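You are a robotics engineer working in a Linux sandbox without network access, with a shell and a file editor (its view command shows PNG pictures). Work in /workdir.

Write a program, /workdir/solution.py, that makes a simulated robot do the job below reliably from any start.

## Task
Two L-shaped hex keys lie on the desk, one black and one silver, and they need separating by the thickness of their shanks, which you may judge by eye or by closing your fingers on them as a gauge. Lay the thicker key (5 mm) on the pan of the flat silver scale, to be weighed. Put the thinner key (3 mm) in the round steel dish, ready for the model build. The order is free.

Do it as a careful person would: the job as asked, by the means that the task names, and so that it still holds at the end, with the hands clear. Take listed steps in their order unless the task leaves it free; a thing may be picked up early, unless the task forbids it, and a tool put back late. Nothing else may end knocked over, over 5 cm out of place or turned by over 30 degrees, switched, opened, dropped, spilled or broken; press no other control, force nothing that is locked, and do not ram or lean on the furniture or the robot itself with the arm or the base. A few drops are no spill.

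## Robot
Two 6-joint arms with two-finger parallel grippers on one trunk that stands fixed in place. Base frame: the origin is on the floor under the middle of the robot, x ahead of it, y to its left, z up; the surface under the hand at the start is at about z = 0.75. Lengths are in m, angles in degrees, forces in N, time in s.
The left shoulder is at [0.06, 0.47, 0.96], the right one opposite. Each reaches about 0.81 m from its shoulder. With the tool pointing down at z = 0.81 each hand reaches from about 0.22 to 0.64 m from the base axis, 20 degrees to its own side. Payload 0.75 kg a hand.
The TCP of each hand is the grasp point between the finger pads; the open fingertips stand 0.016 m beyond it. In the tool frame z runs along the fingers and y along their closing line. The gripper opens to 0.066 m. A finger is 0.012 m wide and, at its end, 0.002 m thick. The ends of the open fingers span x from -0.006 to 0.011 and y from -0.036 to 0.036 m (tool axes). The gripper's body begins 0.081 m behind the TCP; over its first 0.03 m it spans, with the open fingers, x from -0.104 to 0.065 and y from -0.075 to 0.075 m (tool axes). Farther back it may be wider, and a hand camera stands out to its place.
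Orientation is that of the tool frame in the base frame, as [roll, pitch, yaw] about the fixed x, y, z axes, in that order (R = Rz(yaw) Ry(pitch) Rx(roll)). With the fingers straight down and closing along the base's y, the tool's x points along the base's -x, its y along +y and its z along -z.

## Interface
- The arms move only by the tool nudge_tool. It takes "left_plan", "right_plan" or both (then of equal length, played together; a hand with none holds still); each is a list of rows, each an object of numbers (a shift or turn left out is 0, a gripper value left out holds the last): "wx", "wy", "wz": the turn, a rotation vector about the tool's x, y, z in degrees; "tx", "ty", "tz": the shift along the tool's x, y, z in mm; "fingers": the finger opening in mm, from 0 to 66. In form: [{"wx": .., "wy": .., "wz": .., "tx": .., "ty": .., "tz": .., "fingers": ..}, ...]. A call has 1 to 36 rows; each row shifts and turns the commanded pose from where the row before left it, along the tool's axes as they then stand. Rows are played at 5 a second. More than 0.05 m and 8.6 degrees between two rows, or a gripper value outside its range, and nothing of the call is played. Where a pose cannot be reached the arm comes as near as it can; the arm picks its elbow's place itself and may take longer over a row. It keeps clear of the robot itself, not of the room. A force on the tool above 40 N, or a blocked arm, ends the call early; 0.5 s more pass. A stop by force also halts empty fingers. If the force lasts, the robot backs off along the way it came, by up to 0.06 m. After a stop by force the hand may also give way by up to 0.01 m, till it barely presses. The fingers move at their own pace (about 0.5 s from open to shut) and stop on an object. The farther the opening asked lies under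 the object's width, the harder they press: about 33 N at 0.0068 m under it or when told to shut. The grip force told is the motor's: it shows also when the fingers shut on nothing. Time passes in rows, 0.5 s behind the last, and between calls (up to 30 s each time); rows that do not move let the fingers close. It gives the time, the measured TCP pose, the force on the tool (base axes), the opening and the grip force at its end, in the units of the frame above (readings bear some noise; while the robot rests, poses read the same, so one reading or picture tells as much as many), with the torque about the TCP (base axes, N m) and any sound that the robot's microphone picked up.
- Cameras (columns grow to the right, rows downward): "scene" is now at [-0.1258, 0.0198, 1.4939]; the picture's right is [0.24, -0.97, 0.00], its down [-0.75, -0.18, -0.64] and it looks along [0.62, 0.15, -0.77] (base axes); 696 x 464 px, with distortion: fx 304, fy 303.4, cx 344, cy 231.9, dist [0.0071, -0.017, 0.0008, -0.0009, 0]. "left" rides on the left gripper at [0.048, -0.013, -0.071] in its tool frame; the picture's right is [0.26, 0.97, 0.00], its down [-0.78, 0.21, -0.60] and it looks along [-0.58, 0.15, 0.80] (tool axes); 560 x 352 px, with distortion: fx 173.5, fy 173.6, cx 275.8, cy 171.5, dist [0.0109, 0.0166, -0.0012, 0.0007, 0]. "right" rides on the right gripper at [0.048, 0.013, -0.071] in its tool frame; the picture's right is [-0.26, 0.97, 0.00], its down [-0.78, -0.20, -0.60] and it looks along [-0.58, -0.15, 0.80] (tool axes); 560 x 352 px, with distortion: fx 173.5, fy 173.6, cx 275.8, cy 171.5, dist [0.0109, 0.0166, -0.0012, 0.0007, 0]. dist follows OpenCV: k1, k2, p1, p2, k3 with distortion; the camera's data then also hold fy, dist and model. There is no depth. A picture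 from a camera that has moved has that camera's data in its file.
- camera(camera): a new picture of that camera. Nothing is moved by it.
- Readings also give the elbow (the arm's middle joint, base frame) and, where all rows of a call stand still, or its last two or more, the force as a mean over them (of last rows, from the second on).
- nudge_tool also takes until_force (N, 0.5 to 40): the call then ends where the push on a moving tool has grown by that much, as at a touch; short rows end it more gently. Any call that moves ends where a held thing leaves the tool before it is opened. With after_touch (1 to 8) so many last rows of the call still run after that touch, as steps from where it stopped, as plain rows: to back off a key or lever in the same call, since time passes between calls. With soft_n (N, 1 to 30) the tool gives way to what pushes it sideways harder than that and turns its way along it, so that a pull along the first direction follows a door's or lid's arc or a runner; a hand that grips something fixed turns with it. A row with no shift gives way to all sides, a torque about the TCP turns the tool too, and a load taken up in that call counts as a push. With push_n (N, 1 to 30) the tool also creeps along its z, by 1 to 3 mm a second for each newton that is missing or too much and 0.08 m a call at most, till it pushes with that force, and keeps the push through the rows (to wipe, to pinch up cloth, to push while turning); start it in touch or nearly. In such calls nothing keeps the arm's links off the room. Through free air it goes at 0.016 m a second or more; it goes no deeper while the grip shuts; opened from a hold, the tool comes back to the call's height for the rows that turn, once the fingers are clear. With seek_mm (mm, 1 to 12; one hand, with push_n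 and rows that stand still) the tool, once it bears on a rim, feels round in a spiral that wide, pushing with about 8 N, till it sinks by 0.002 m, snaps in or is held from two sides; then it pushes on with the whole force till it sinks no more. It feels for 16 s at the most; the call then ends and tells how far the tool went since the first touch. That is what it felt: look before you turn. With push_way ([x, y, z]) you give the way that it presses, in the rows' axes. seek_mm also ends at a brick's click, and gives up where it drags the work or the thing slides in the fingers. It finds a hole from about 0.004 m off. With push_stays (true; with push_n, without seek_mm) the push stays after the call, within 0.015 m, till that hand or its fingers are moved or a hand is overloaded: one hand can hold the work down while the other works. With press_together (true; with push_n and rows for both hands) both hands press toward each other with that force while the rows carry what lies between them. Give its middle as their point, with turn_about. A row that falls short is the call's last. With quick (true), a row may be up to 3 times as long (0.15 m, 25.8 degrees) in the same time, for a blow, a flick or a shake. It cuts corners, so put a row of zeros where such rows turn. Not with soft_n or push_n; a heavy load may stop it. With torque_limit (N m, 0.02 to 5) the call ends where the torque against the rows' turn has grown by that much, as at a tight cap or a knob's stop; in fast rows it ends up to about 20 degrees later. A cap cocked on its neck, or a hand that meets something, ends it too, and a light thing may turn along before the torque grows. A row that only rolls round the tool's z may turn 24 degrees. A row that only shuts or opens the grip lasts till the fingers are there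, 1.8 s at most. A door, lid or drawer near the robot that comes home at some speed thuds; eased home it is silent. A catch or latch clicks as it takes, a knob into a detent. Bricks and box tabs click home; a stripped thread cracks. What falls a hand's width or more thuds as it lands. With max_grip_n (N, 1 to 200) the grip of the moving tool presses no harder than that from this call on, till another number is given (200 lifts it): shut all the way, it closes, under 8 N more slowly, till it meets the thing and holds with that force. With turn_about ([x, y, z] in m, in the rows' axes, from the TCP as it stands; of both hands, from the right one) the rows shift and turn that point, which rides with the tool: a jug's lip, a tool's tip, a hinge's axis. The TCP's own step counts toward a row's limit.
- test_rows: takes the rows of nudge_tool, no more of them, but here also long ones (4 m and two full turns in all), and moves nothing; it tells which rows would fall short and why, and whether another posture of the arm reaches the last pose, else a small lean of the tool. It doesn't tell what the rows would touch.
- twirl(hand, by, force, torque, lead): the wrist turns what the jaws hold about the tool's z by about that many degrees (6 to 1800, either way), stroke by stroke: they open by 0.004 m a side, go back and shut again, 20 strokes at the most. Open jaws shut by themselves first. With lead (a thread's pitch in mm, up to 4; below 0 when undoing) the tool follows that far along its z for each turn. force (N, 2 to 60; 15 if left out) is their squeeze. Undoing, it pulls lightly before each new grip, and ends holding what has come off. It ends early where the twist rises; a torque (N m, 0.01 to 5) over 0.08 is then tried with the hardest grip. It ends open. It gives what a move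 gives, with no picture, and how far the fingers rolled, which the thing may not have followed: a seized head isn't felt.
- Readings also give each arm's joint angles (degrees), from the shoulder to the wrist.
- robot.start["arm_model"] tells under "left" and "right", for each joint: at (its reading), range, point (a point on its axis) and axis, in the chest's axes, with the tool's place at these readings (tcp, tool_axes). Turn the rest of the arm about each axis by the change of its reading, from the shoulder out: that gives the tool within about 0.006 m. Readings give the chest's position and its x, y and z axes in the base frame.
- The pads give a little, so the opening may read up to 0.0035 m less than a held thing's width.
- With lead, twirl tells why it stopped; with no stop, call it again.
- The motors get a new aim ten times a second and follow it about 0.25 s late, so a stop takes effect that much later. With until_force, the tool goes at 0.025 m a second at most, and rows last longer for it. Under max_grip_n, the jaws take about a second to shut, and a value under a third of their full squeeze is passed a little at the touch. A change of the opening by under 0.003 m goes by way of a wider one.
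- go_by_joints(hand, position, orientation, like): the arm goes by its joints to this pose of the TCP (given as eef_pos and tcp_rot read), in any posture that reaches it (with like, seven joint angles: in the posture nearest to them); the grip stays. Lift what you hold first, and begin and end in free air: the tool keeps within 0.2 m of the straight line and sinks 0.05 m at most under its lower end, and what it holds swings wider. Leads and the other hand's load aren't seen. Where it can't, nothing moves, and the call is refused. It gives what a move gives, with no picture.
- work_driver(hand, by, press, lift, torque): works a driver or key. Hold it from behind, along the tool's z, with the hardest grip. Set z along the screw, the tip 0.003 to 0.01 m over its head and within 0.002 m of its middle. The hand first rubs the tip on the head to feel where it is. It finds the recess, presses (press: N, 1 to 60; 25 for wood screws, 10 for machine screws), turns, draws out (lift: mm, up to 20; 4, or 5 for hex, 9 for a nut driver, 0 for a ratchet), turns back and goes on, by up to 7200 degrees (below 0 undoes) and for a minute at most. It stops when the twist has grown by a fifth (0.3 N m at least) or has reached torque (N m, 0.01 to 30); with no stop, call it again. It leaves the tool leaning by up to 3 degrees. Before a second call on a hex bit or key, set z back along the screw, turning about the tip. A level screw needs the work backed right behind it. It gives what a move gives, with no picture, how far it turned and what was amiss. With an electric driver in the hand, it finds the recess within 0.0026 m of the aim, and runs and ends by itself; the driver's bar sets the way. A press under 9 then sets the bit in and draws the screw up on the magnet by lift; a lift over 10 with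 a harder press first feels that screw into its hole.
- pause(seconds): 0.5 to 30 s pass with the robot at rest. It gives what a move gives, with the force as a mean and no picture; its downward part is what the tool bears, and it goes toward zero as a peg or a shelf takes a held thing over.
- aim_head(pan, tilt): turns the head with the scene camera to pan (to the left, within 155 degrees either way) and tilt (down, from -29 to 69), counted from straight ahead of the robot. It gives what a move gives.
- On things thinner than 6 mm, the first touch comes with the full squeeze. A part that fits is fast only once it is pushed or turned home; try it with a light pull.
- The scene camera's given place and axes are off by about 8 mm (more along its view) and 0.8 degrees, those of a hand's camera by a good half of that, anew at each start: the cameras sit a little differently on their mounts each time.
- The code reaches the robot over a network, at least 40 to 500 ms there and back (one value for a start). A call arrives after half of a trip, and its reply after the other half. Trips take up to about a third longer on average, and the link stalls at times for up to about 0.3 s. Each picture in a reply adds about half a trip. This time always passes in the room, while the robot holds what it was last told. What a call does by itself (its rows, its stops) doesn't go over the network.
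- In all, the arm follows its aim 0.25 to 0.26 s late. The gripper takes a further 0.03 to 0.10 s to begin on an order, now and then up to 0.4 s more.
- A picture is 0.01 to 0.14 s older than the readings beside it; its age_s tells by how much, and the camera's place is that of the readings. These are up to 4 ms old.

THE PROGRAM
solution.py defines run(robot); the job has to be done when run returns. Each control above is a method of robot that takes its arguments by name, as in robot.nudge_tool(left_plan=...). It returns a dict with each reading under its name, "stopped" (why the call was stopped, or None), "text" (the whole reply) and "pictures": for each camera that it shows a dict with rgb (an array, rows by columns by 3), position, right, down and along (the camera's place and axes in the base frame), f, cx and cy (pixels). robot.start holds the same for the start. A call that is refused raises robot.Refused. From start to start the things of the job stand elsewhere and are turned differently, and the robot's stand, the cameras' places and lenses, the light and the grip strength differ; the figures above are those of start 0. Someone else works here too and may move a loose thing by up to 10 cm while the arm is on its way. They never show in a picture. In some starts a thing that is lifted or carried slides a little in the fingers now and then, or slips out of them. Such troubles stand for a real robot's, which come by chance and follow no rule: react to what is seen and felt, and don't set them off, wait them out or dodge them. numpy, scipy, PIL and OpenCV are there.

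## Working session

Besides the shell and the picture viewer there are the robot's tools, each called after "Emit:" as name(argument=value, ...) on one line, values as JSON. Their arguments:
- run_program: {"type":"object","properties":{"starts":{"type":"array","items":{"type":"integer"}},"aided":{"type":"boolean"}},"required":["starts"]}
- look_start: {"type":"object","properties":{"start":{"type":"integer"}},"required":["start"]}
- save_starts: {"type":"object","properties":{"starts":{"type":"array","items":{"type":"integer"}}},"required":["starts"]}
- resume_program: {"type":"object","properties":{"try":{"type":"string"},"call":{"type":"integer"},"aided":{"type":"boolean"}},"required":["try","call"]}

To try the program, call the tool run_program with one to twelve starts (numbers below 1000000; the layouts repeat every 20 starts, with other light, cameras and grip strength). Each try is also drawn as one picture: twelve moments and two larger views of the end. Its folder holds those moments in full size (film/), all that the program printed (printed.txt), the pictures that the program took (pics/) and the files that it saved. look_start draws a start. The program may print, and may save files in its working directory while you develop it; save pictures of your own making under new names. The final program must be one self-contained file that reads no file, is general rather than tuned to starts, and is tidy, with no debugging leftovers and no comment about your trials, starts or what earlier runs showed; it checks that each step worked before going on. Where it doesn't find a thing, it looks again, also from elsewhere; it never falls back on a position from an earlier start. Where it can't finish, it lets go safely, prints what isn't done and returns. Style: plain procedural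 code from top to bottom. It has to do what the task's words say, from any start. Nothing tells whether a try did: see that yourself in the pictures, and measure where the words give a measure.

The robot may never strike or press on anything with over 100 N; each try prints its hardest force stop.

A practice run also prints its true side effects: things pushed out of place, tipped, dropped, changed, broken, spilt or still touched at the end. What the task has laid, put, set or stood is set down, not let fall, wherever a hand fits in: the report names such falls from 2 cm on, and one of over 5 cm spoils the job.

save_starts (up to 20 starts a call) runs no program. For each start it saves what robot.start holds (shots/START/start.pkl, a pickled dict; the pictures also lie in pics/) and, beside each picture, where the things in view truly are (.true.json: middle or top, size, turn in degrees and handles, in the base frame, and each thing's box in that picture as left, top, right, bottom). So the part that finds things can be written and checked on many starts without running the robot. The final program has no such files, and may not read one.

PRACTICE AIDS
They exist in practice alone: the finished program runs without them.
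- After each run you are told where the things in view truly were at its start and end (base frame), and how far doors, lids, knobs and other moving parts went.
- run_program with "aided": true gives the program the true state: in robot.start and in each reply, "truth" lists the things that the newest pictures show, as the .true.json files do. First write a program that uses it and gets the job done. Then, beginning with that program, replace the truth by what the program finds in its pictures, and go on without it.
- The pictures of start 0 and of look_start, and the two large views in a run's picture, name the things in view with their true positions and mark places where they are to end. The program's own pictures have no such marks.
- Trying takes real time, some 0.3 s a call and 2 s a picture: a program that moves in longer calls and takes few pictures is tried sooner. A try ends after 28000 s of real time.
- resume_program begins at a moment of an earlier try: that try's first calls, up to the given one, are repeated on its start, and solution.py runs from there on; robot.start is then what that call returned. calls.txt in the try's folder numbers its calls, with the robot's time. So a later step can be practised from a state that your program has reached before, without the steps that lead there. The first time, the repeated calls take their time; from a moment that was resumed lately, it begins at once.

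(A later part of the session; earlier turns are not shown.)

```bash
cd /workdir; mkdir -p dev; cat > dev/truth.py <<'E'
import json,pickle
def truth(i):
    d={}
    for c in ['scene','left','right']:
        t=json.load(open(f'/workdir/shots/{i}/pics/000_{c}.true.json'))
        for o in t['things']:
            d[o['name']]=o
    return d
def start(i): return pickle.load(open(f'/workdir/shots/{i}/start.pkl','rb'))
E
cd dev; python3 -c "
from truth import *
for i in range(20):
    d=truth(i); s=start(i)
    out=f'{i:2d} '
    for k,o in d.items():
        pass
    for k in sorted(d):
        o=d[k]
        if 'hex' in k or k in('parts scale pan','steel parts dish'):
            c=o.get('centre',o.get('top'))
            out+=f\"{k[:10]} {c[0]:.3f},{c[1]:.3f},{c[2]:.3f} y{o['yaw']:.0f} | \"
    print(out, s['left_eef_pos'],s['right_eef_pos'],s['left_tcp_rot'][2])
"
python3 -c "
import cv2,numpy as np
for n,r in enumerate([range(0,6),range(6,12),range(12,20)]):
    ims=[cv2.imread(f'/workdir/shots/{i}/pics/000_scene.png') for i in r]
    for i,im in zip(r,ims): cv2.putText(im,str(i),(10,30),0,1,(0,0,255),2)
    rows=[np.hstack(ims[k:k+2]) for k in range(0,len(ims),2)]
    cv2.imwrite(f'm{n}.png',np.vstack(rows))
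"
```

```text
 0 3 mm silve 0.486,-0.108,0.751 y-175 | 5 mm black 0.356,0.022,0.752 y-27 | parts scal 0.608,0.120,0.768 y-90 | steel part 0.584,-0.245,0.760 y-78 |  [0.3434, 0.0868, 1.0103] [0.3672, -0.2006, 1.0445] 179.9
 1 3 mm silve 0.392,-0.078,0.751 y28 | 5 mm black 0.246,0.159,0.752 y-133 | parts scal 0.508,0.170,0.768 y-90 | steel part 0.494,-0.142,0.760 y-75 |  [0.3218, 0.1479, 1.0169] [0.2781, -0.0829, 1.0451] 180.0
 2 3 mm silve 0.384,-0.097,0.751 y108 | 5 mm black 0.336,0.236,0.752 y123 | parts scal 0.558,0.120,0.768 y-90 | steel part 0.526,-0.078,0.760 y172 |  [0.3666, 0.202, 1.0445] [0.3294, -0.1298, 1.0348] -180.0
 3 3 mm silve 0.384,-0.189,0.751 y-161 | 5 mm black 0.370,-0.019,0.752 y147 | parts scal 0.558,0.120,0.768 y-90 | steel part 0.537,-0.137,0.760 y-121 |  [0.2812, 0.0733, 1.077] [0.4221, -0.2228, 0.9812] 179.9
 4 3 mm silve 0.315,0.003,0.751 y-129 | 5 mm black 0.302,0.241,0.752 y-178 | parts scal 0.508,0.170,0.768 y-90 | steel part 0.463,0.006,0.760 y170 |  [0.3383, 0.2871, 1.0298] [0.3501, -0.0525, 1.011] 179.9
 5 3 mm silve 0.462,-0.268,0.751 y165 | 5 mm black 0.411,0.042,0.752 y50 | parts scal 0.608,0.070,0.768 y-90 | steel part 0.475,-0.126,0.760 y-140 |  [0.3465, 0.0713, 0.9935] [0.3477, -0.2324, 1.0424] -180.0
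 6 3 mm silve 0.376,-0.181,0.751 y71 | 5 mm black 0.330,-0.026,0.752 y-99 | parts scal 0.508,0.070,0.768 y-90 | steel part 0.504,-0.169,0.760 y-109 |  [0.3419, 0.0917, 1.0228] [0.386, -0.2306, 0.9834] 179.9
 7 3 mm silve 0.391,-0.172,0.751 y-141 | 5 mm black 0.369,-0.010,0.752 y150 | parts scal 0.608,0.070,0.768 y-90 | steel part 0.540,-0.259,0.760 y-137 |  [0.3506, 0.0475, 0.9835] [0.366, -0.2024, 1.0138] 180.0
 8 3 mm silve 0.433,-0.260,0.751 y-34 | 5 mm black 0.300,0.048,0.752 y56 | parts scal 0.558,0.070,0.768 y-90 | steel part 0.427,-0.096,0.760 y-109 |  [0.2798, 0.0741, 1.0555] [0.3771, -0.2603, 1.0407] 179.9
 9 3 mm silve 0.419,0.004,0.751 y13 | 5 mm black 0.316,0.273,0.752 y-46 | parts scal 0.508,0.170,0.768 y-90 | steel part 0.482,-0.082,0.760 y-68 |  [0.4141, 0.2672, 1.0126] [0.2881, -0.0333, 1.0636] 179.9
10 3 mm silve 0.257,-0.279,0.751 y-51 | 5 mm black 0.326,-0.023,0.752 y-90 | parts scal 0.479,-0.239,0.768 y-135 | steel part 0.262,-0.432,0.760 y-179 |  [0.3536, -0.0102, 0.9541] [0.3003, -0.3252, 1.0138] 180.0
11 3 mm silve 0.415,-0.186,0.751 y141 | 5 mm black 0.305,0.142,0.752 y-44 | parts scal 0.558,0.120,0.768 y-90 | steel part 0.545,-0.180,0.760 y49 |  [0.3849, 0.1642, 0.9831] [0.3273, -0.1354, 1.0089] -180.0
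12 3 mm silve 0.417,-0.220,0.751 y-114 | 5 mm black 0.351,0.061,0.752 y-172 | parts scal 0.558,0.120,0.768 y-90 | steel part 0.523,-0.139,0.760 y117 |  [0.3411, 0.0933, 0.979] [0.4092, -0.2551, 0.9834] 179.9
13 3 mm silve 0.425,-0.139,0.751 y-115 | 5 mm black 0.353,0.201,0.752 y6 | parts scal 0.558,0.170,0.768 y-90 | steel part 0.601,-0.157,0.760 y171 |  [0.368, 0.1986, 0.9823] [0.3269, -0.1357, 1.0363] 179.9
14 3 mm silve 0.342,-0.058,0.751 y54 | 5 mm black 0.285,0.171,0.752 y-57 | parts scal 0.508,0.120,0.768 y-90 | steel part 0.497,-0.066,0.760 y-77 |  [0.393, 0.2571, 0.9795] [0.3313, -0.1249, 1.0256] 179.9
15 3 mm silve 0.451,-0.082,0.751 y-60 | 5 mm black 0.272,0.199,0.752 y156 | parts scal 0.508,0.120,0.768 y-90 | steel part 0.551,-0.129,0.760 y-111 |  [0.3267, 0.137, 1.0377] [0.282, -0.0673, 1.0754] 179.9
16 3 mm silve 0.489,-0.143,0.751 y34 | 5 mm black 0.347,0.173,0.752 y-108 | parts scal 0.608,0.120,0.768 y-90 | steel part 0.542,-0.242,0.760 y58 |  [0.3388, 0.1038, 1.002] [0.3296, -0.1288, 1.0425] 179.9
17 3 mm silve 0.418,-0.201,0.751 y-108 | 5 mm black 0.327,0.079,0.752 y-86 | parts scal 0.558,0.120,0.768 y-90 | steel part 0.505,-0.129,0.760 y-74 |  [0.2639, 0.1204, 1.0801] [0.4196, -0.2366, 1.0133] 180.0
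18 3 mm silve 0.464,-0.051,0.751 y-8 | 5 mm black 0.336,0.211,0.752 y-136 | parts scal 0.558,0.070,0.768 y-90 | steel part 0.542,-0.212,0.760 y-78 |  [0.3315, 0.1259, 1.0351] [0.3346, -0.1148, 0.9783] 180.0
19 3 mm silve 0.432,-0.168,0.751 y83 | 5 mm black 0.265,0.040,0.752 y-65 | parts scal 0.508,0.120,0.768 y-90 | steel part 0.525,-0.153,0.760 y-53 |  [0.2738, 0.0963, 1.0789] [0.3207, -0.1502, 1.0166] -180.0
```

View /workdir/dev/m0.png

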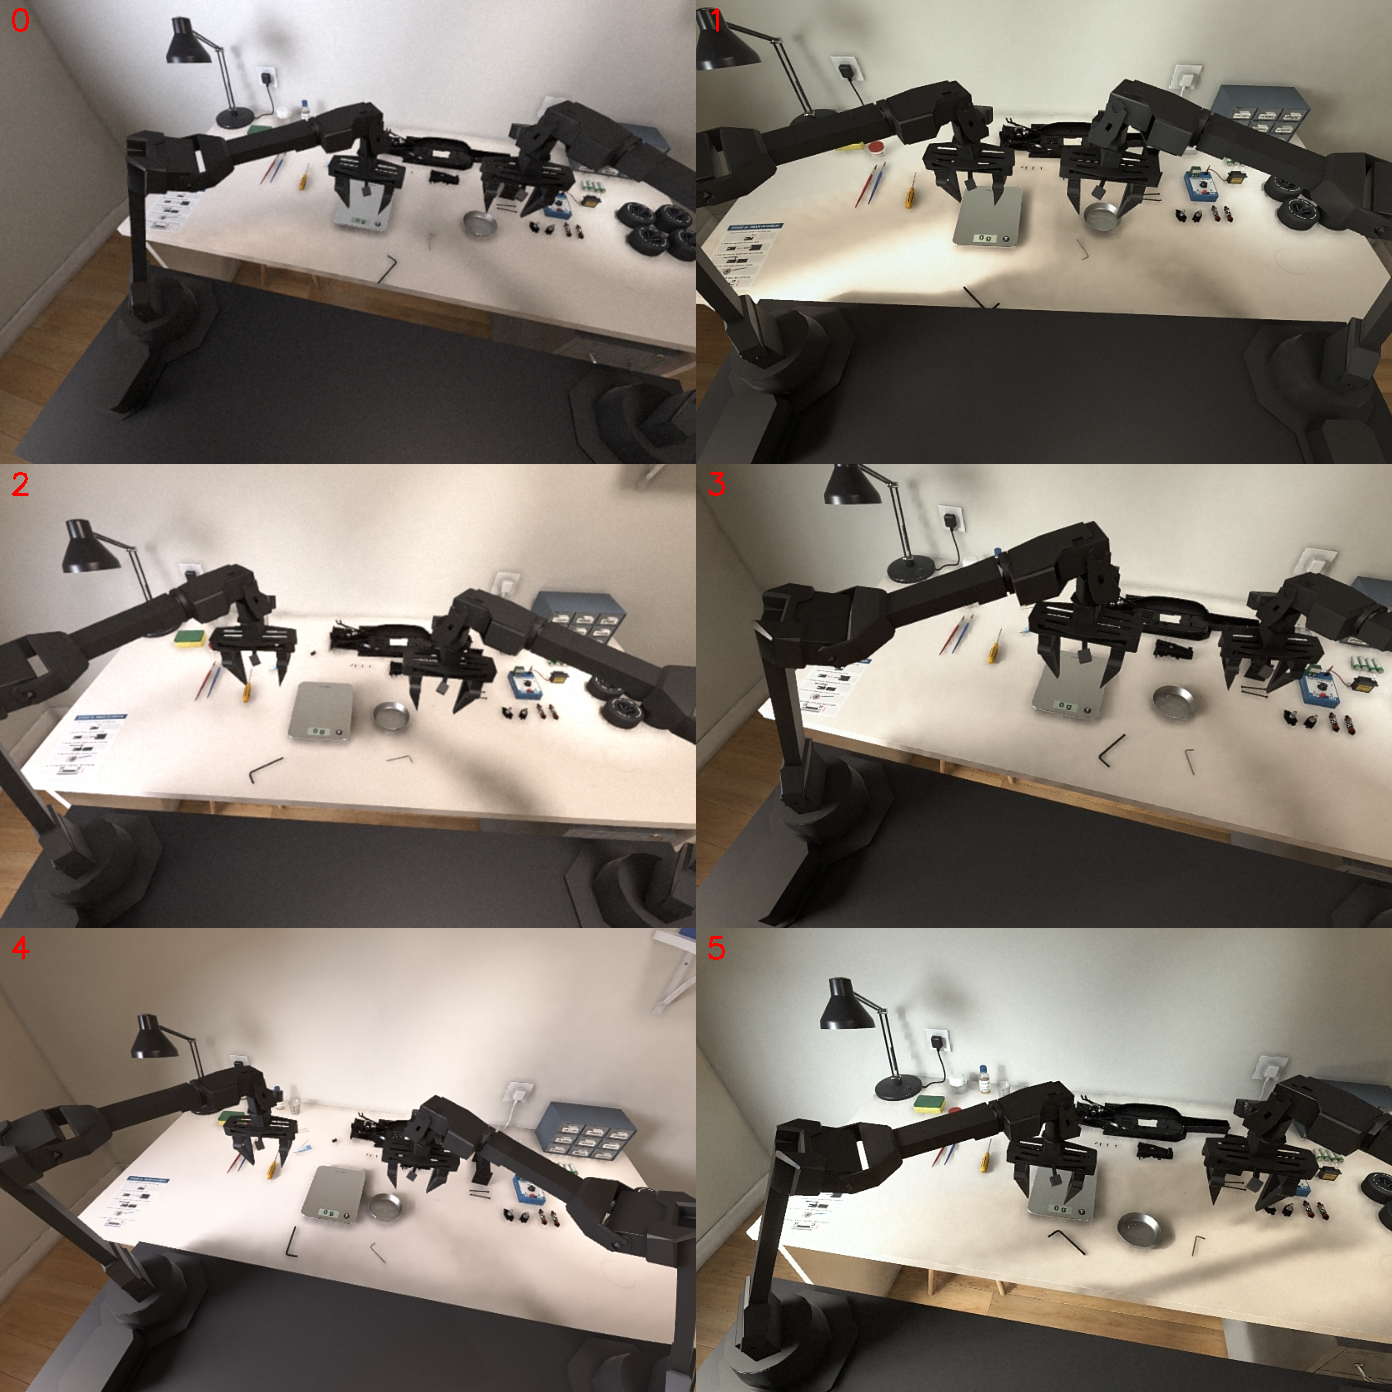

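View /workdir/dev/m2.png

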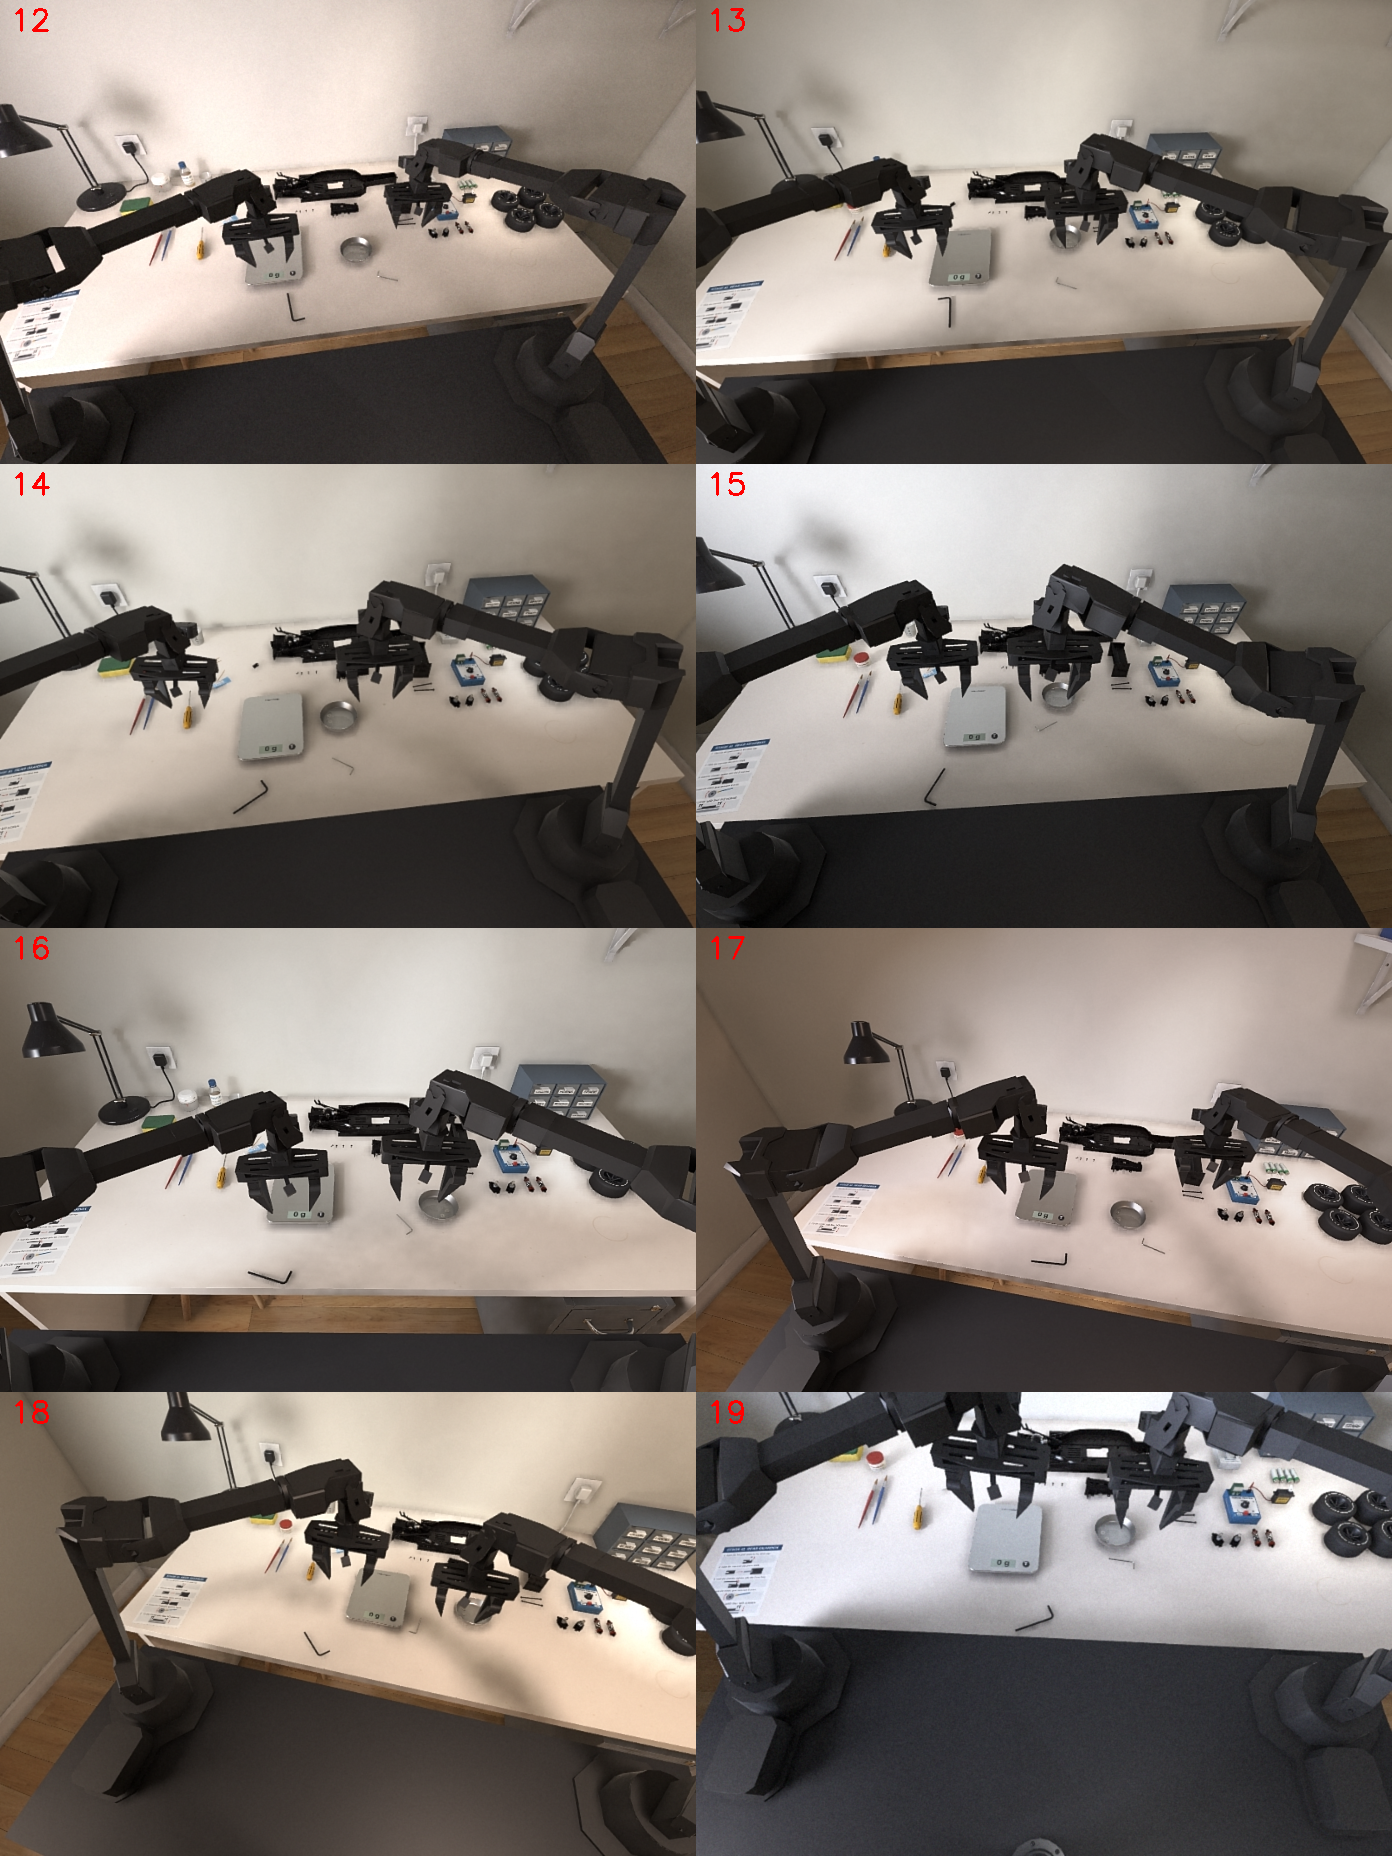

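View /workdir/dev/m1.png

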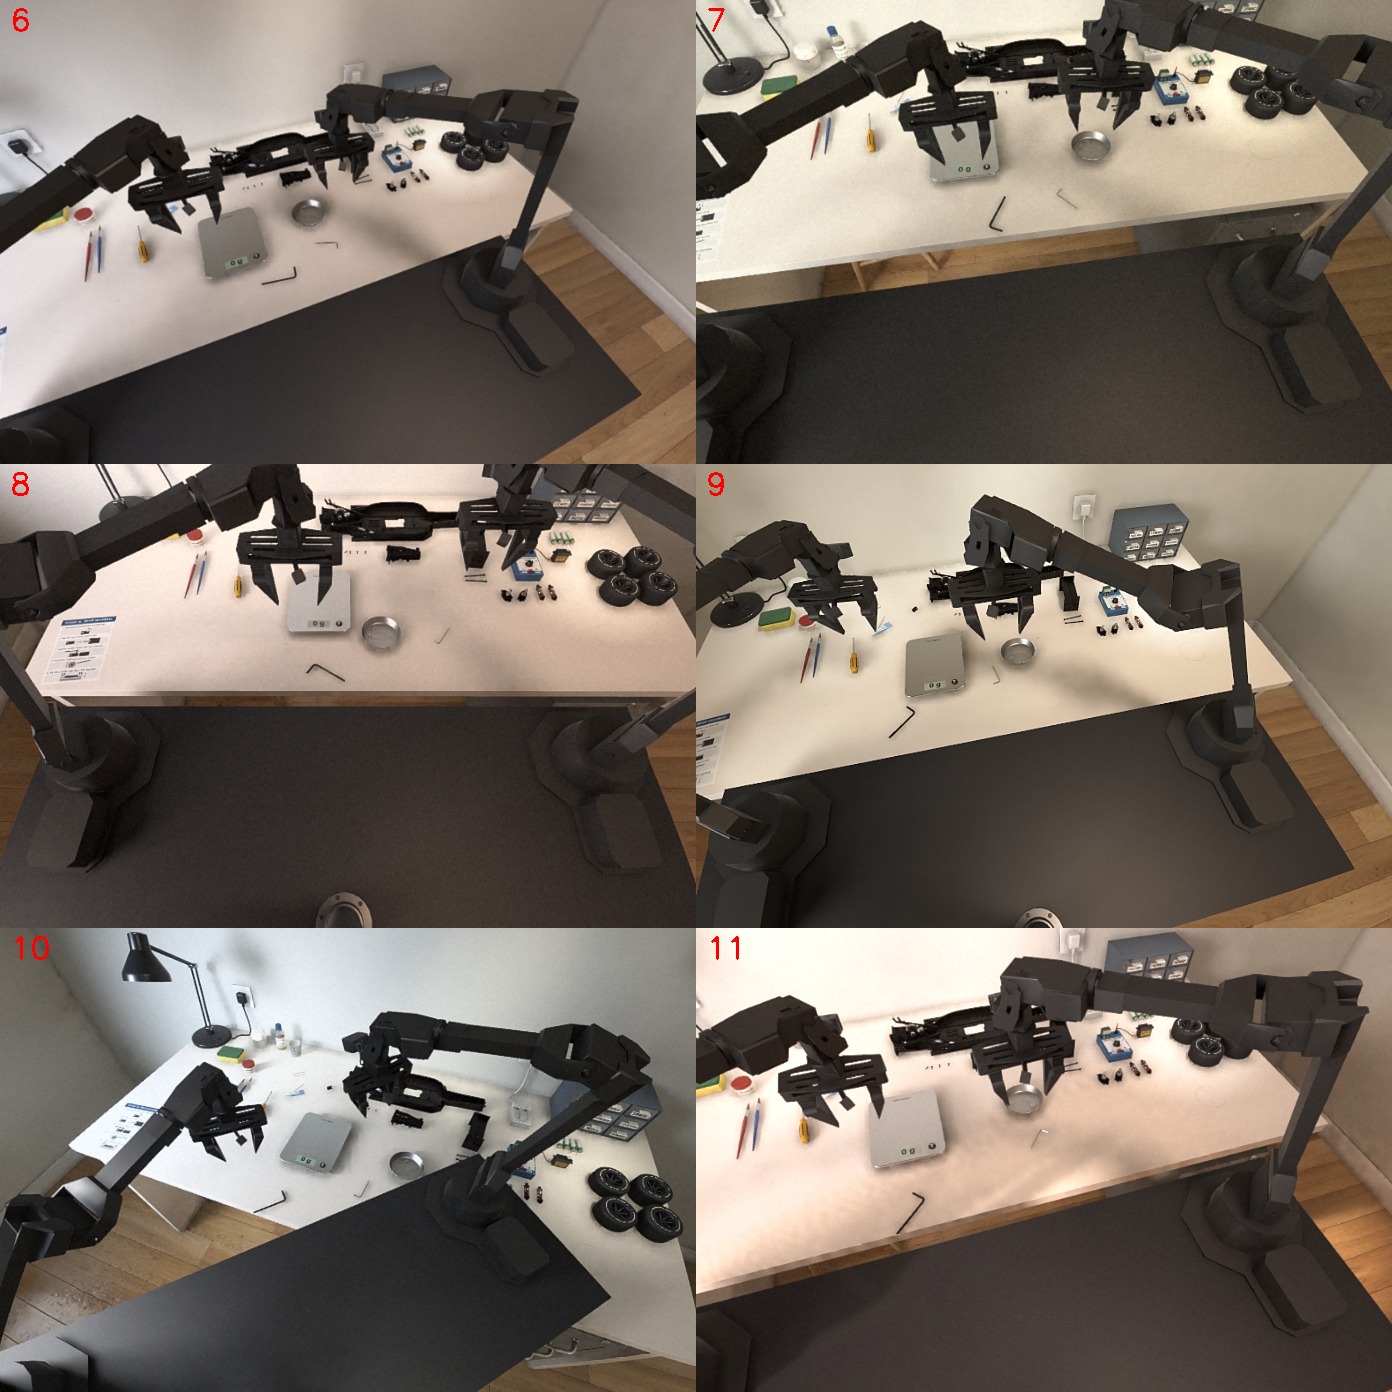

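```bash
cd /workdir/dev; python3 -c "
import cv2,numpy as np
rows=[]
for i in [1,5,10,18]:
    rows.append(np.hstack([cv2.imread(f'/workdir/shots/{i}/pics/000_{c}.png') for c in ['left','right']]))
cv2.imwrite('m.png',np.vstack(rows))
"
```

```text
(no output)
```

View /workdir/dev/m.png

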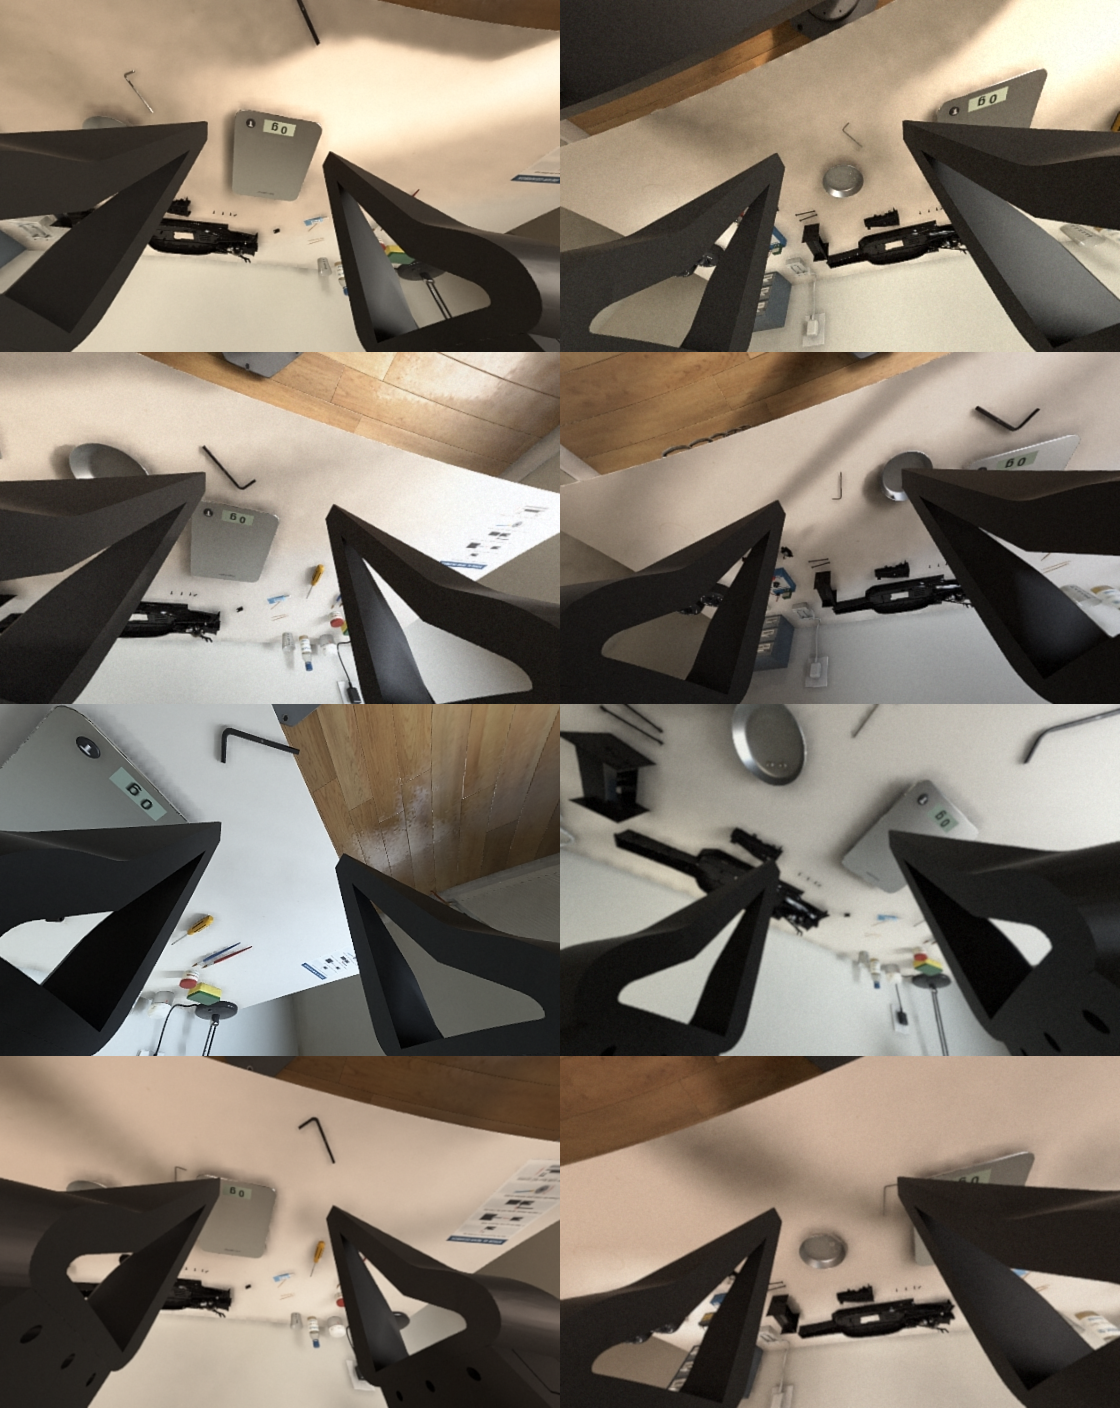

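```bash
cd /workdir; cat > solution.py <<'E'
import numpy as np, pickle, time
from scipy.spatial.transform import Rotation as Rot

def pose(r,h): return np.array(r[h+'_eef_pos']), Rot.from_euler('xyz',r[h+'_tcp_rot'],degrees=True).as_matrix()
def rows_to(p0,R0,p1,R1,step=0.03,turn=8.0,fingers=None,nmin=1):
    w=Rot.from_matrix(R0.T@R1).as_rotvec()
    n=max(nmin,int(np.ceil(max(np.linalg.norm(p1-p0)/step,np.degrees(np.linalg.norm(w))/turn))))
    rows=[];R=R0
    for i in range(n):
        t=R.T@(p1-p0)/n*1000; d=np.degrees(w)/n
        row=dict(tx=t[0],ty=t[1],tz=t[2],wx=d[0],wy=d[1],wz=d[2])
        if fingers is not None: row['fingers']=fingers
        rows.append({k:float(v) for k,v in row.items()}); R=R@Rot.from_rotvec(w/n).as_matrix()
    return rows
def down(yaw): return Rot.from_euler('xyz',[180,0,yaw],degrees=True).as_matrix()
def run(robot):
    log=[]
    def show(tag,r,h='left'):
        log.append((tag,r))
        print(tag,r['time_s'],r[h+'_eef_pos'],r[h+'_tcp_rot'],r[h+'_wrist_force'],r[h+'_gripper_width'],r[h+'_gripper_force'],r['stopped'],list(r['pictures']))
    r=robot.start
    T={o['name']:o for o in r['truth']}
    k=T['5 mm black hex key']
    print(k)
    p,R=pose(r,'left')
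    g=np.array(k['handles'][0]); R1=down(180+k['yaw'])
    pc=g+[0,0,0.15]
    rows=rows_to(p,R,pc,R1)
    print(robot.test_rows(left_plan=rows)['text'])
    r=robot.nudge_tool(left_plan=rows); print(r['text']); print(r.keys()); show('a',r)
    print('cmd',pc)
    for i in range(2):
        r=robot.nudge_tool(left_plan=[{}]*2); show('still',r)
    r=robot.camera(camera='left'); print(r['text']); print(r.keys()); log.append(('cam',r))
    for z in [0.08,0.04]:
        p1=g+[0,0,z]
        r=robot.nudge_tool(left_plan=rows_to(pc,R1,p1,R1,fingers=24)); pc=p1; show(f'cmd{pc}',r)
    for i in range(12):
        p1=pc-[0,0,0.003]
        r=robot.nudge_tool(left_plan=rows_to(pc,R1,p1,R1)); pc=p1; show(f'cmd{pc}',r)
        if r['stopped']: break
    r=robot.nudge_tool(left_plan=[{'fingers':0}]*3); show('shut',r); print(r['text'])
    r=robot.nudge_tool(left_plan=[{'tz':-10}]*5); show('lift',r); print(r['text'])
    r=robot.camera(camera='left'); log.append(('cam',r))
    pickle.dump(log,open('log.pkl','wb'))
E
```

```text
(no output)
```

Emit:
run_program(starts=[0], aided=true)

```text
start 0: the program ran to its end; ended at 21 s after 22 calls; force stops 0; side effects: hex key is still touched; picture: runs/002_start0/film.png
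truly, at the start (base frame, m): 5 mm black hex key middle [0.356, 0.022, 0.752], turned -27.0 degrees; parts scale pan top [0.608, 0.12, 0.768], turned -90.0 degrees; 3 mm silver hex key middle [0.486, -0.108, 0.751], turned -175.0 degrees; steel parts dish middle [0.584, -0.245, 0.76], turned -78.0 degrees; parts scale tare button middle [0.504, 0.065, 0.769], slid to -0.0 (shut 0.0, open 0.002); parts scale middle [0.59, 0.12, 0.759], turned -90.0 degrees; hub carrier middle [0.618, -0.414, 0.766], turned -70.0 degrees; drive shaft middle [0.678, -0.34, 0.753], turned -94.0 degrees
truly, at the end (base frame, m): 5 mm black hex key middle [0.353, 0.032, 0.776], turned -29.0 degrees; parts scale pan top [0.608, 0.12, 0.768], turned -90.0 degrees; 3 mm silver hex key middle [0.486, -0.108, 0.751], turned -175.0 degrees; steel parts dish middle [0.584, -0.245, 0.76], turned -78.0 degrees; parts scale middle [0.59, 0.12, 0.759], turned -90.0 degrees; hub carrier middle [0.618, -0.414, 0.766], turned -70.0 degrees; drive shaft middle [0.678, -0.34, 0.753], turned -94.0 degrees
truly, parts that move: parts scale tare button slides from 0 (shut) to 2 (open) mm: -0 at the start, -0 to -0 on the way, -0 at the end
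5, 0.7795] [-179.6, 0.8, 153.1] [1.3, -2.6, 5.1] 0.0243 0.1 None []
cmd[0.341 0.013 0.768] 13.7 [0.3437, 0.0102, 0.7769] [-179.6, 0.9, 153.1] [0.8, -1.9, 4.9] 0.0243 0.2 None []
cmd[0.341 0.013 0.765] 14.5 [0.3432, 0.011, 0.7734] [-179.6, 0.8, 153.1] [-0.5, 2.1, 4.0] 0.0243 0.0 None []
cmd[0.341 0.013 0.762] 15.4 [0.3434, 0.0106, 0.7712] [-179.6, 0.9, 153.1] [3.4, -4.7, 5.0] 0.0243 0.0 None []
cmd[0.341 0.013 0.759] 16.2 [0.3429, 0.0112, 0.767] [-179.7, 0.7, 153.1] [0.0, -1.0, 3.5] 0.0243 0.0 None []
cmd[0.341 0.013 0.756] 17.1 [0.3428, 0.0112, 0.7655] [-179.7, 0.7, 153.1] [-1.6, 1.5, 9.4] 0.0244 0.4 None []
shut 18.6 [0.3452, 0.0139, 0.7652] [-179.9, 0.6, 153.5] [-5.2, 11.5, 7.3] 0.0046 32.3 None []
time_s: 18.6
left_eef_pos: [0.3452, 0.0139, 0.7652]
left_tcp_rot: [-179.9, 0.6, 153.5]
left_wrist_force: [-5.2, 11.5, 7.3]
left_mean force: [-4.61, 10.0, 8.21]
left_ft_torque: [0.35, 0.13, -0.03]
left_gripper_width: 0.0046
left_gripper_force: 32.3
left_joint angles: [58.1, 50.8, 0.0, 66.7, -0.2, 62.0, 31.6]
left_elbow: [0.203, 0.241, 1.104]
right_eef_pos: [0.3671, -0.2006, 1.0448]
right_tcp_rot: [-179.6, -0.3, -180.0]
right_wrist_force: [-0.3, 0.1, 0.2]
right_mean force: [-0.23, -0.09, -0.33]
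right_ft_torque: [0.05, -0.09, 0.01]
right_gripper_width: 0.066
right_gripper_force: 0.0
right_joint angles: [41.3, 9.9, 0.0, 80.2, -0.1, 90.4, 41.2]
right_elbow: [0.1429, -0.397, 1.245]
left joints allow a turn about the tool's z of: [200.0, -140.0]
chest position: [-0.0001, 0.0001, 0.9598]
chest axes: [[1.0, 0.0, 0.0], [0.0, 1.0, 0.0], [0.0, 0.0, 1.0]]
head pan, tilt: [13.7, 50.2]
lift 20.2 [0.3396, 0.0209, 0.7867] [178.7, -1.9, 153.4] [-1.1, 3.0, -8.0] 0.0046 33.1 None []
time_s: 20.2
left_eef_pos: [0.3396, 0.0209, 0.7867]
left_tcp_rot: [178.7, -1.9, 153.4]
left_wrist_force: [-1.1, 3.0, -8.0]
left_ft_torque: [-0.19, -0.25, -0.06]
left_gripper_width: 0.0046
left_gripper_force: 33.1
left_joint angles: [58.1, 48.8, 0.0, 66.2, -0.1, 67.3, 31.5]
left_elbow: [0.1999, 0.245, 1.1131]
right_eef_pos: [0.3671, -0.2006, 1.0448]
right_tcp_rot: [-179.6, -0.3, -180.0]
right_wrist_force: [-0.1, -0.8, 0.0]
right_ft_torque: [0.06, -0.04, 0.03]
right_gripper_width: 0.066
right_gripper_force: 0.1
right_joint angles: [41.3, 9.9, 0.0, 80.2, -0.1, 90.4, 41.2]
right_elbow: [0.1429, -0.397, 1.245]
left joints allow a turn about the tool's z of: [200.0, -140.0]
chest position: [-0.0001, 0.0001, 0.9598]
chest axes: [[1.0, 0.0, 0.0], [0.0, 1.0, 0.0], [0.0, 0.0, 1.0]]
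head pan, tilt: [13.7, 50.2]
```

```bash
cd /workdir; ls runs runs/002_start0 runs/002_start0/pics runs/002_start0/film; head -c 6000 runs/002_start0/printed.txt; cat runs/002_start0/calls.txt | cut -c1-200 | head -8
```

```text
runs:
002_start0

runs/002_start0:
calls.txt
film
film.png
log.pkl
pics
printed.txt
solution.py

runs/002_start0/film:
00_0s.png
01_0s.png
02_6s.png
03_6s.png
04_6s.png
05_11s.png
06_11s.png
07_16s.png
08_16s.png
09_16s.png
10_21s.png
11_21s.png

runs/002_start0/pics:
000_left.json
000_left.png
000_right.json
000_right.png
000_scene.json
000_scene.png
005_left.json
005_left.png
025_left.json
025_left.png
{'name': '5 mm black hex key', 'centre': [0.356, 0.022, 0.752], 'size': [0.095, 0.036, 0.005], 'yaw': -27.0, 'tilt': 0, 'foot_top_z': [0.75, 0.755], 'handles': [[0.341, 0.013, 0.752]]}
every row is in reach
time_s: 2.0
left_eef_pos: [0.3416, 0.0165, 0.906]
left_tcp_rot: [180.0, 0.1, 153.4]
left_wrist_force: [-6.4, 11.0, 0.9]
left_ft_torque: [0.24, 0.18, 0.03]
left_gripper_width: 0.066
left_gripper_force: 0.0
left_joint angles: [58.2, 39.6, 0.0, 59.5, 0.0, 80.9, 31.5]
left_elbow: [0.1851, 0.2691, 1.153]
right_eef_pos: [0.3672, -0.2005, 1.0445]
right_tcp_rot: [-179.6, -0.3, -180.0]
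right_wrist_force: [-1.7, -1.4, -1.7]
right_ft_torque: [0.09, -0.16, 0.01]
right_gripper_width: 0.066
right_gripper_force: 0.1
right_joint angles: [41.3, 9.9, 0.0, 80.3, -0.1, 90.4, 41.2]
right_elbow: [0.1429, -0.397, 1.245]
left joints allow a turn about the tool's z of: [200.0, -140.0]
chest position: [-0.0001, 0.0001, 0.9598]
chest axes: [[1.0, 0.0, 0.0], [0.0, 1.0, 0.0], [0.0, 0.0, 1.0]]
head pan, tilt: [13.7, 50.2]
dict_keys(['stopped', 'text', 'time_s', 'left_eef_pos', 'left_tcp_rot', 'left_wrist_force', 'left_ft_torque', 'left_gripper_width', 'left_gripper_force', 'left_joint angles', 'left_elbow', 'right_eef_pos', 'right_tcp_rot', 'right_wrist_force', 'right_ft_torque', 'right_gripper_width', 'right_gripper_force', 'right_joint angles', 'right_elbow', "left joints allow a turn about the tool's z of", 'chest position', 'chest axes', 'head pan, tilt', 'truth', 'pictures'])
a 2.0 [0.3416, 0.0165, 0.906] [180.0, 0.1, 153.4] [-6.4, 11.0, 0.9] 0.066 0.0 None []
cmd [0.341 0.013 0.902]
still 3.0 [0.3419, 0.0158, 0.906] [-179.9, 0.3, 153.4] [-2.2, 5.7, 2.5] 0.066 0.1 None []
still 4.1 [0.3418, 0.0157, 0.9058] [-179.9, 0.3, 153.4] [-2.3, 5.1, 1.7] 0.066 0.1 None []
taken
dict_keys(['stopped', 'text', 'taken', 'truth', 'pictures'])
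cmd[0.341 0.013 0.832] 5.7 [0.343, 0.0113, 0.8408] [-179.6, 1.0, 153.1] [2.8, -4.1, 5.2] 0.0243 0.0 None []
cmd[0.341 0.013 0.792] 6.7 [0.3435, 0.0104, 0.8019] [-179.6, 0.9, 153.1] [3.2, -4.3, 5.1] 0.0243 0.0 None []
cmd[0.341 0.013 0.789] 7.6 [0.3435, 0.0103, 0.7988] [-179.6, 0.9, 153.1] [3.2, -4.5, 4.5] 0.0243 0.0 None []
cmd[0.341 0.013 0.786] 8.4 [0.3437, 0.0102, 0.7952] [-179.6, 0.9, 153.1] [2.9, -4.5, 5.4] 0.0243 0.1 None []
cmd[0.341 0.013 0.783] 9.3 [0.3436, 0.0104, 0.7914] [-179.6, 0.8, 153.1] [1.0, -2.2, 4.8] 0.0243 0.1 None []
cmd[0.341 0.013 0.78 ] 10.2 [0.3438, 0.01, 0.7892] [-179.6, 0.9, 153.1] [2.6, -3.7, 5.2] 0.0243 0.0 None []
cmd[0.341 0.013 0.777] 11.1 [0.3432, 0.0105, 0.7854] [-179.6, 0.8, 153.1] [1.5, -3.2, 4.5] 0.0243 0.1 None []
cmd[0.341 0.013 0.774] 11.9 [0.3433, 0.0105, 0.7823] [-179.6, 0.8, 153.1] [2.7, -3.0, 4.7] 0.0243 0.0 None []
cmd[0.341 0.013 0.771] 12.8 [0.3435, 0.0105, 0.7795] [-179.6, 0.8, 153.1] [1.3, -2.6, 5.1] 0.0243 0.1 None []
cmd[0.341 0.013 0.768] 13.7 [0.3437, 0.0102, 0.7769] [-179.6, 0.9, 153.1] [0.8, -1.9, 4.9] 0.0243 0.2 None []
cmd[0.341 0.013 0.765] 14.5 [0.3432, 0.011, 0.7734] [-179.6, 0.8, 153.1] [-0.5, 2.1, 4.0] 0.0243 0.0 None []
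cmd[0.341 0.013 0.762] 15.4 [0.3434, 0.0106, 0.7712] [-179.6, 0.9, 153.1] [3.4, -4.7, 5.0] 0.0243 0.0 None []
cmd[0.341 0.013 0.759] 16.2 [0.3429, 0.0112, 0.767] [-179.7, 0.7, 153.1] [0.0, -1.0, 3.5] 0.0243 0.0 None []
cmd[0.341 0.013 0.756] 17.1 [0.3428, 0.0112, 0.7655] [-179.7, 0.7, 153.1] [-1.6, 1.5, 9.4] 0.0244 0.4 None []
shut 18.6 [0.3452, 0.0139, 0.7652] [-179.9, 0.6, 153.5] [-5.2, 11.5, 7.3] 0.0046 32.3 None []
time_s: 18.6
left_eef_pos: [0.3452, 0.0139, 0.7652]
left_tcp_rot: [-179.9, 0.6, 153.5]
left_wrist_force: [-5.2, 11.5, 7.3]
left_mean force: [-4.61, 10.0, 8.21]
left_ft_torque: [0.35, 0.13, -0.03]
left_gripper_width: 0.0046
left_gripper_force: 32.3
left_joint angles: [58.1, 50.8, 0.0, 66.7, -0.2, 62.0, 31.6]
left_elbow: [0.203, 0.241, 1.104]
right_eef_pos: [0.3671, -0.2006, 1.0448]
right_tcp_rot: [-179.6, -0.3, -180.0]
right_wrist_force: [-0.3, 0.1, 0.2]
right_mean force: [-0.23, -0.09, -0.33]
right_ft_torque: [0.05, -0.09, 0.01]
right_gripper_width: 0.066
right_gripper_force: 0.0
right_joint angles: [41.3, 9.9, 0.0, 80.2, -0.1, 90.4, 41.2]
right_elbow: [0.1429, -0.397, 1.245]
left joints allow a turn about the tool's z of: [200.0, -140.0]
chest position: [-0.0001, 0.0001, 0.9598]
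chest axes: [[1.0, 0.0, 0.0], [0.0, 1.0, 0.0], [0.0, 0.0, 1.0]]
head pan, tilt: [13.7, 50.2]
lift 20.2 [0.3396, 0.0209, 0.7867] [178.7, -1.9, 153.4] [-1.1, 3.0, -8.0] 0.0046 33.1 None []
time_s: 20.2
left_eef_pos: [0.3396, 0.0209, 0.7867]
left_tcp_rot: [178.7, -1.9, 153.4]
left_wrist_force: [-1.1, 3.0, -8.0]
left_ft_torque: [-0.19, -0.25, -0.06]
left_gripper_width: 0.0046
left_gripper_force: 33.1
left_joint angles: [58.1, 48.8, 0.0, 66.2, -0.1, 67.3, 31.5]
left_elbow: [0.1999, 0.245, 1.1131]
right_eef_pos: [0.3671, -0.2006, 1.0448]
right_tcp_rot: [-179.6, -0.3, -180.0]
right_wrist_force: [-0.1, -0.8, 0.0]
right_ft_torque: [0.06, -0.04, 0.03]
right_gripper_width: 0.066
right_gripper_force: 0.1
right_joint angles: [41.3, 9.9, 0.0, 80.2, -0.1, 90.4, 41.2]
right_elbow: [0.1429, -0.397, 1.245]
left joints allow a turn about the tool's z of: [200.0, -140.0]
chest position: [-0.0001, 0.0001, 0.9598]
chest axes: [[1.0, 0.0, 0.0], [0.0, 1.0, 0.0], [0.0, 0.0, 1.0]]
head pan, tilt: [13.7, 50.2]
1 0.1 s test_rows
2 2.0 s nudge_tool
3 3.0 s nudge_tool
4 4.1 s nudge_tool
5 4.2 s camera
6 5.7 s nudge_tool
7 6.7 s nudge_tool
8 7.6 s nudge_tool
```

View /workdir/runs/002_start0/film.png

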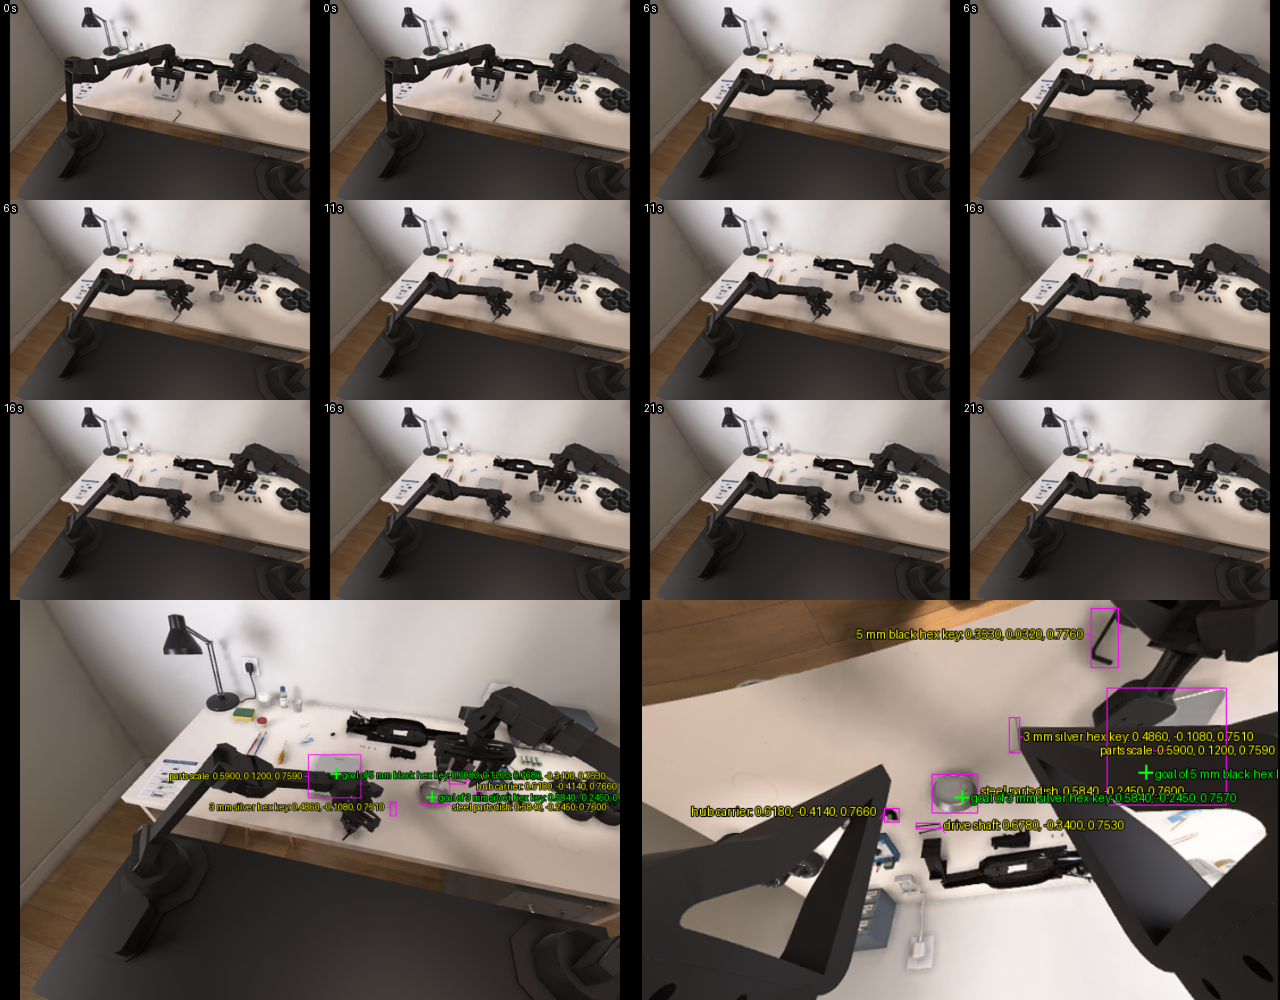

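```bash
cd /workdir/dev; python3 -c "
import cv2,numpy as np
d='/workdir/runs/002_start0/pics/'
cv2.imwrite('m.png',np.vstack([cv2.resize(cv2.imread(d+n),None,fx=2,fy=2,interpolation=cv2.INTER_CUBIC) for n in ['005_left.png','025_left.png']]))
"; cat ../runs/002_start0/pics/025_left.json
```

```text
{"position": [0.292, 0.0279, 0.86], "right": [0.2061, 0.978, 0.0307], "down": [0.7962, -0.1859, 0.5758], "along": [0.5689, -0.0942, -0.817], "f": 173.5, "cx": 275.8, "cy": 171.5, "fy": 173.6, "dist": [0.0109, 0.0166, -0.0012, 0.0007, 0], "model": "radial", "age_s": 0.118}
```

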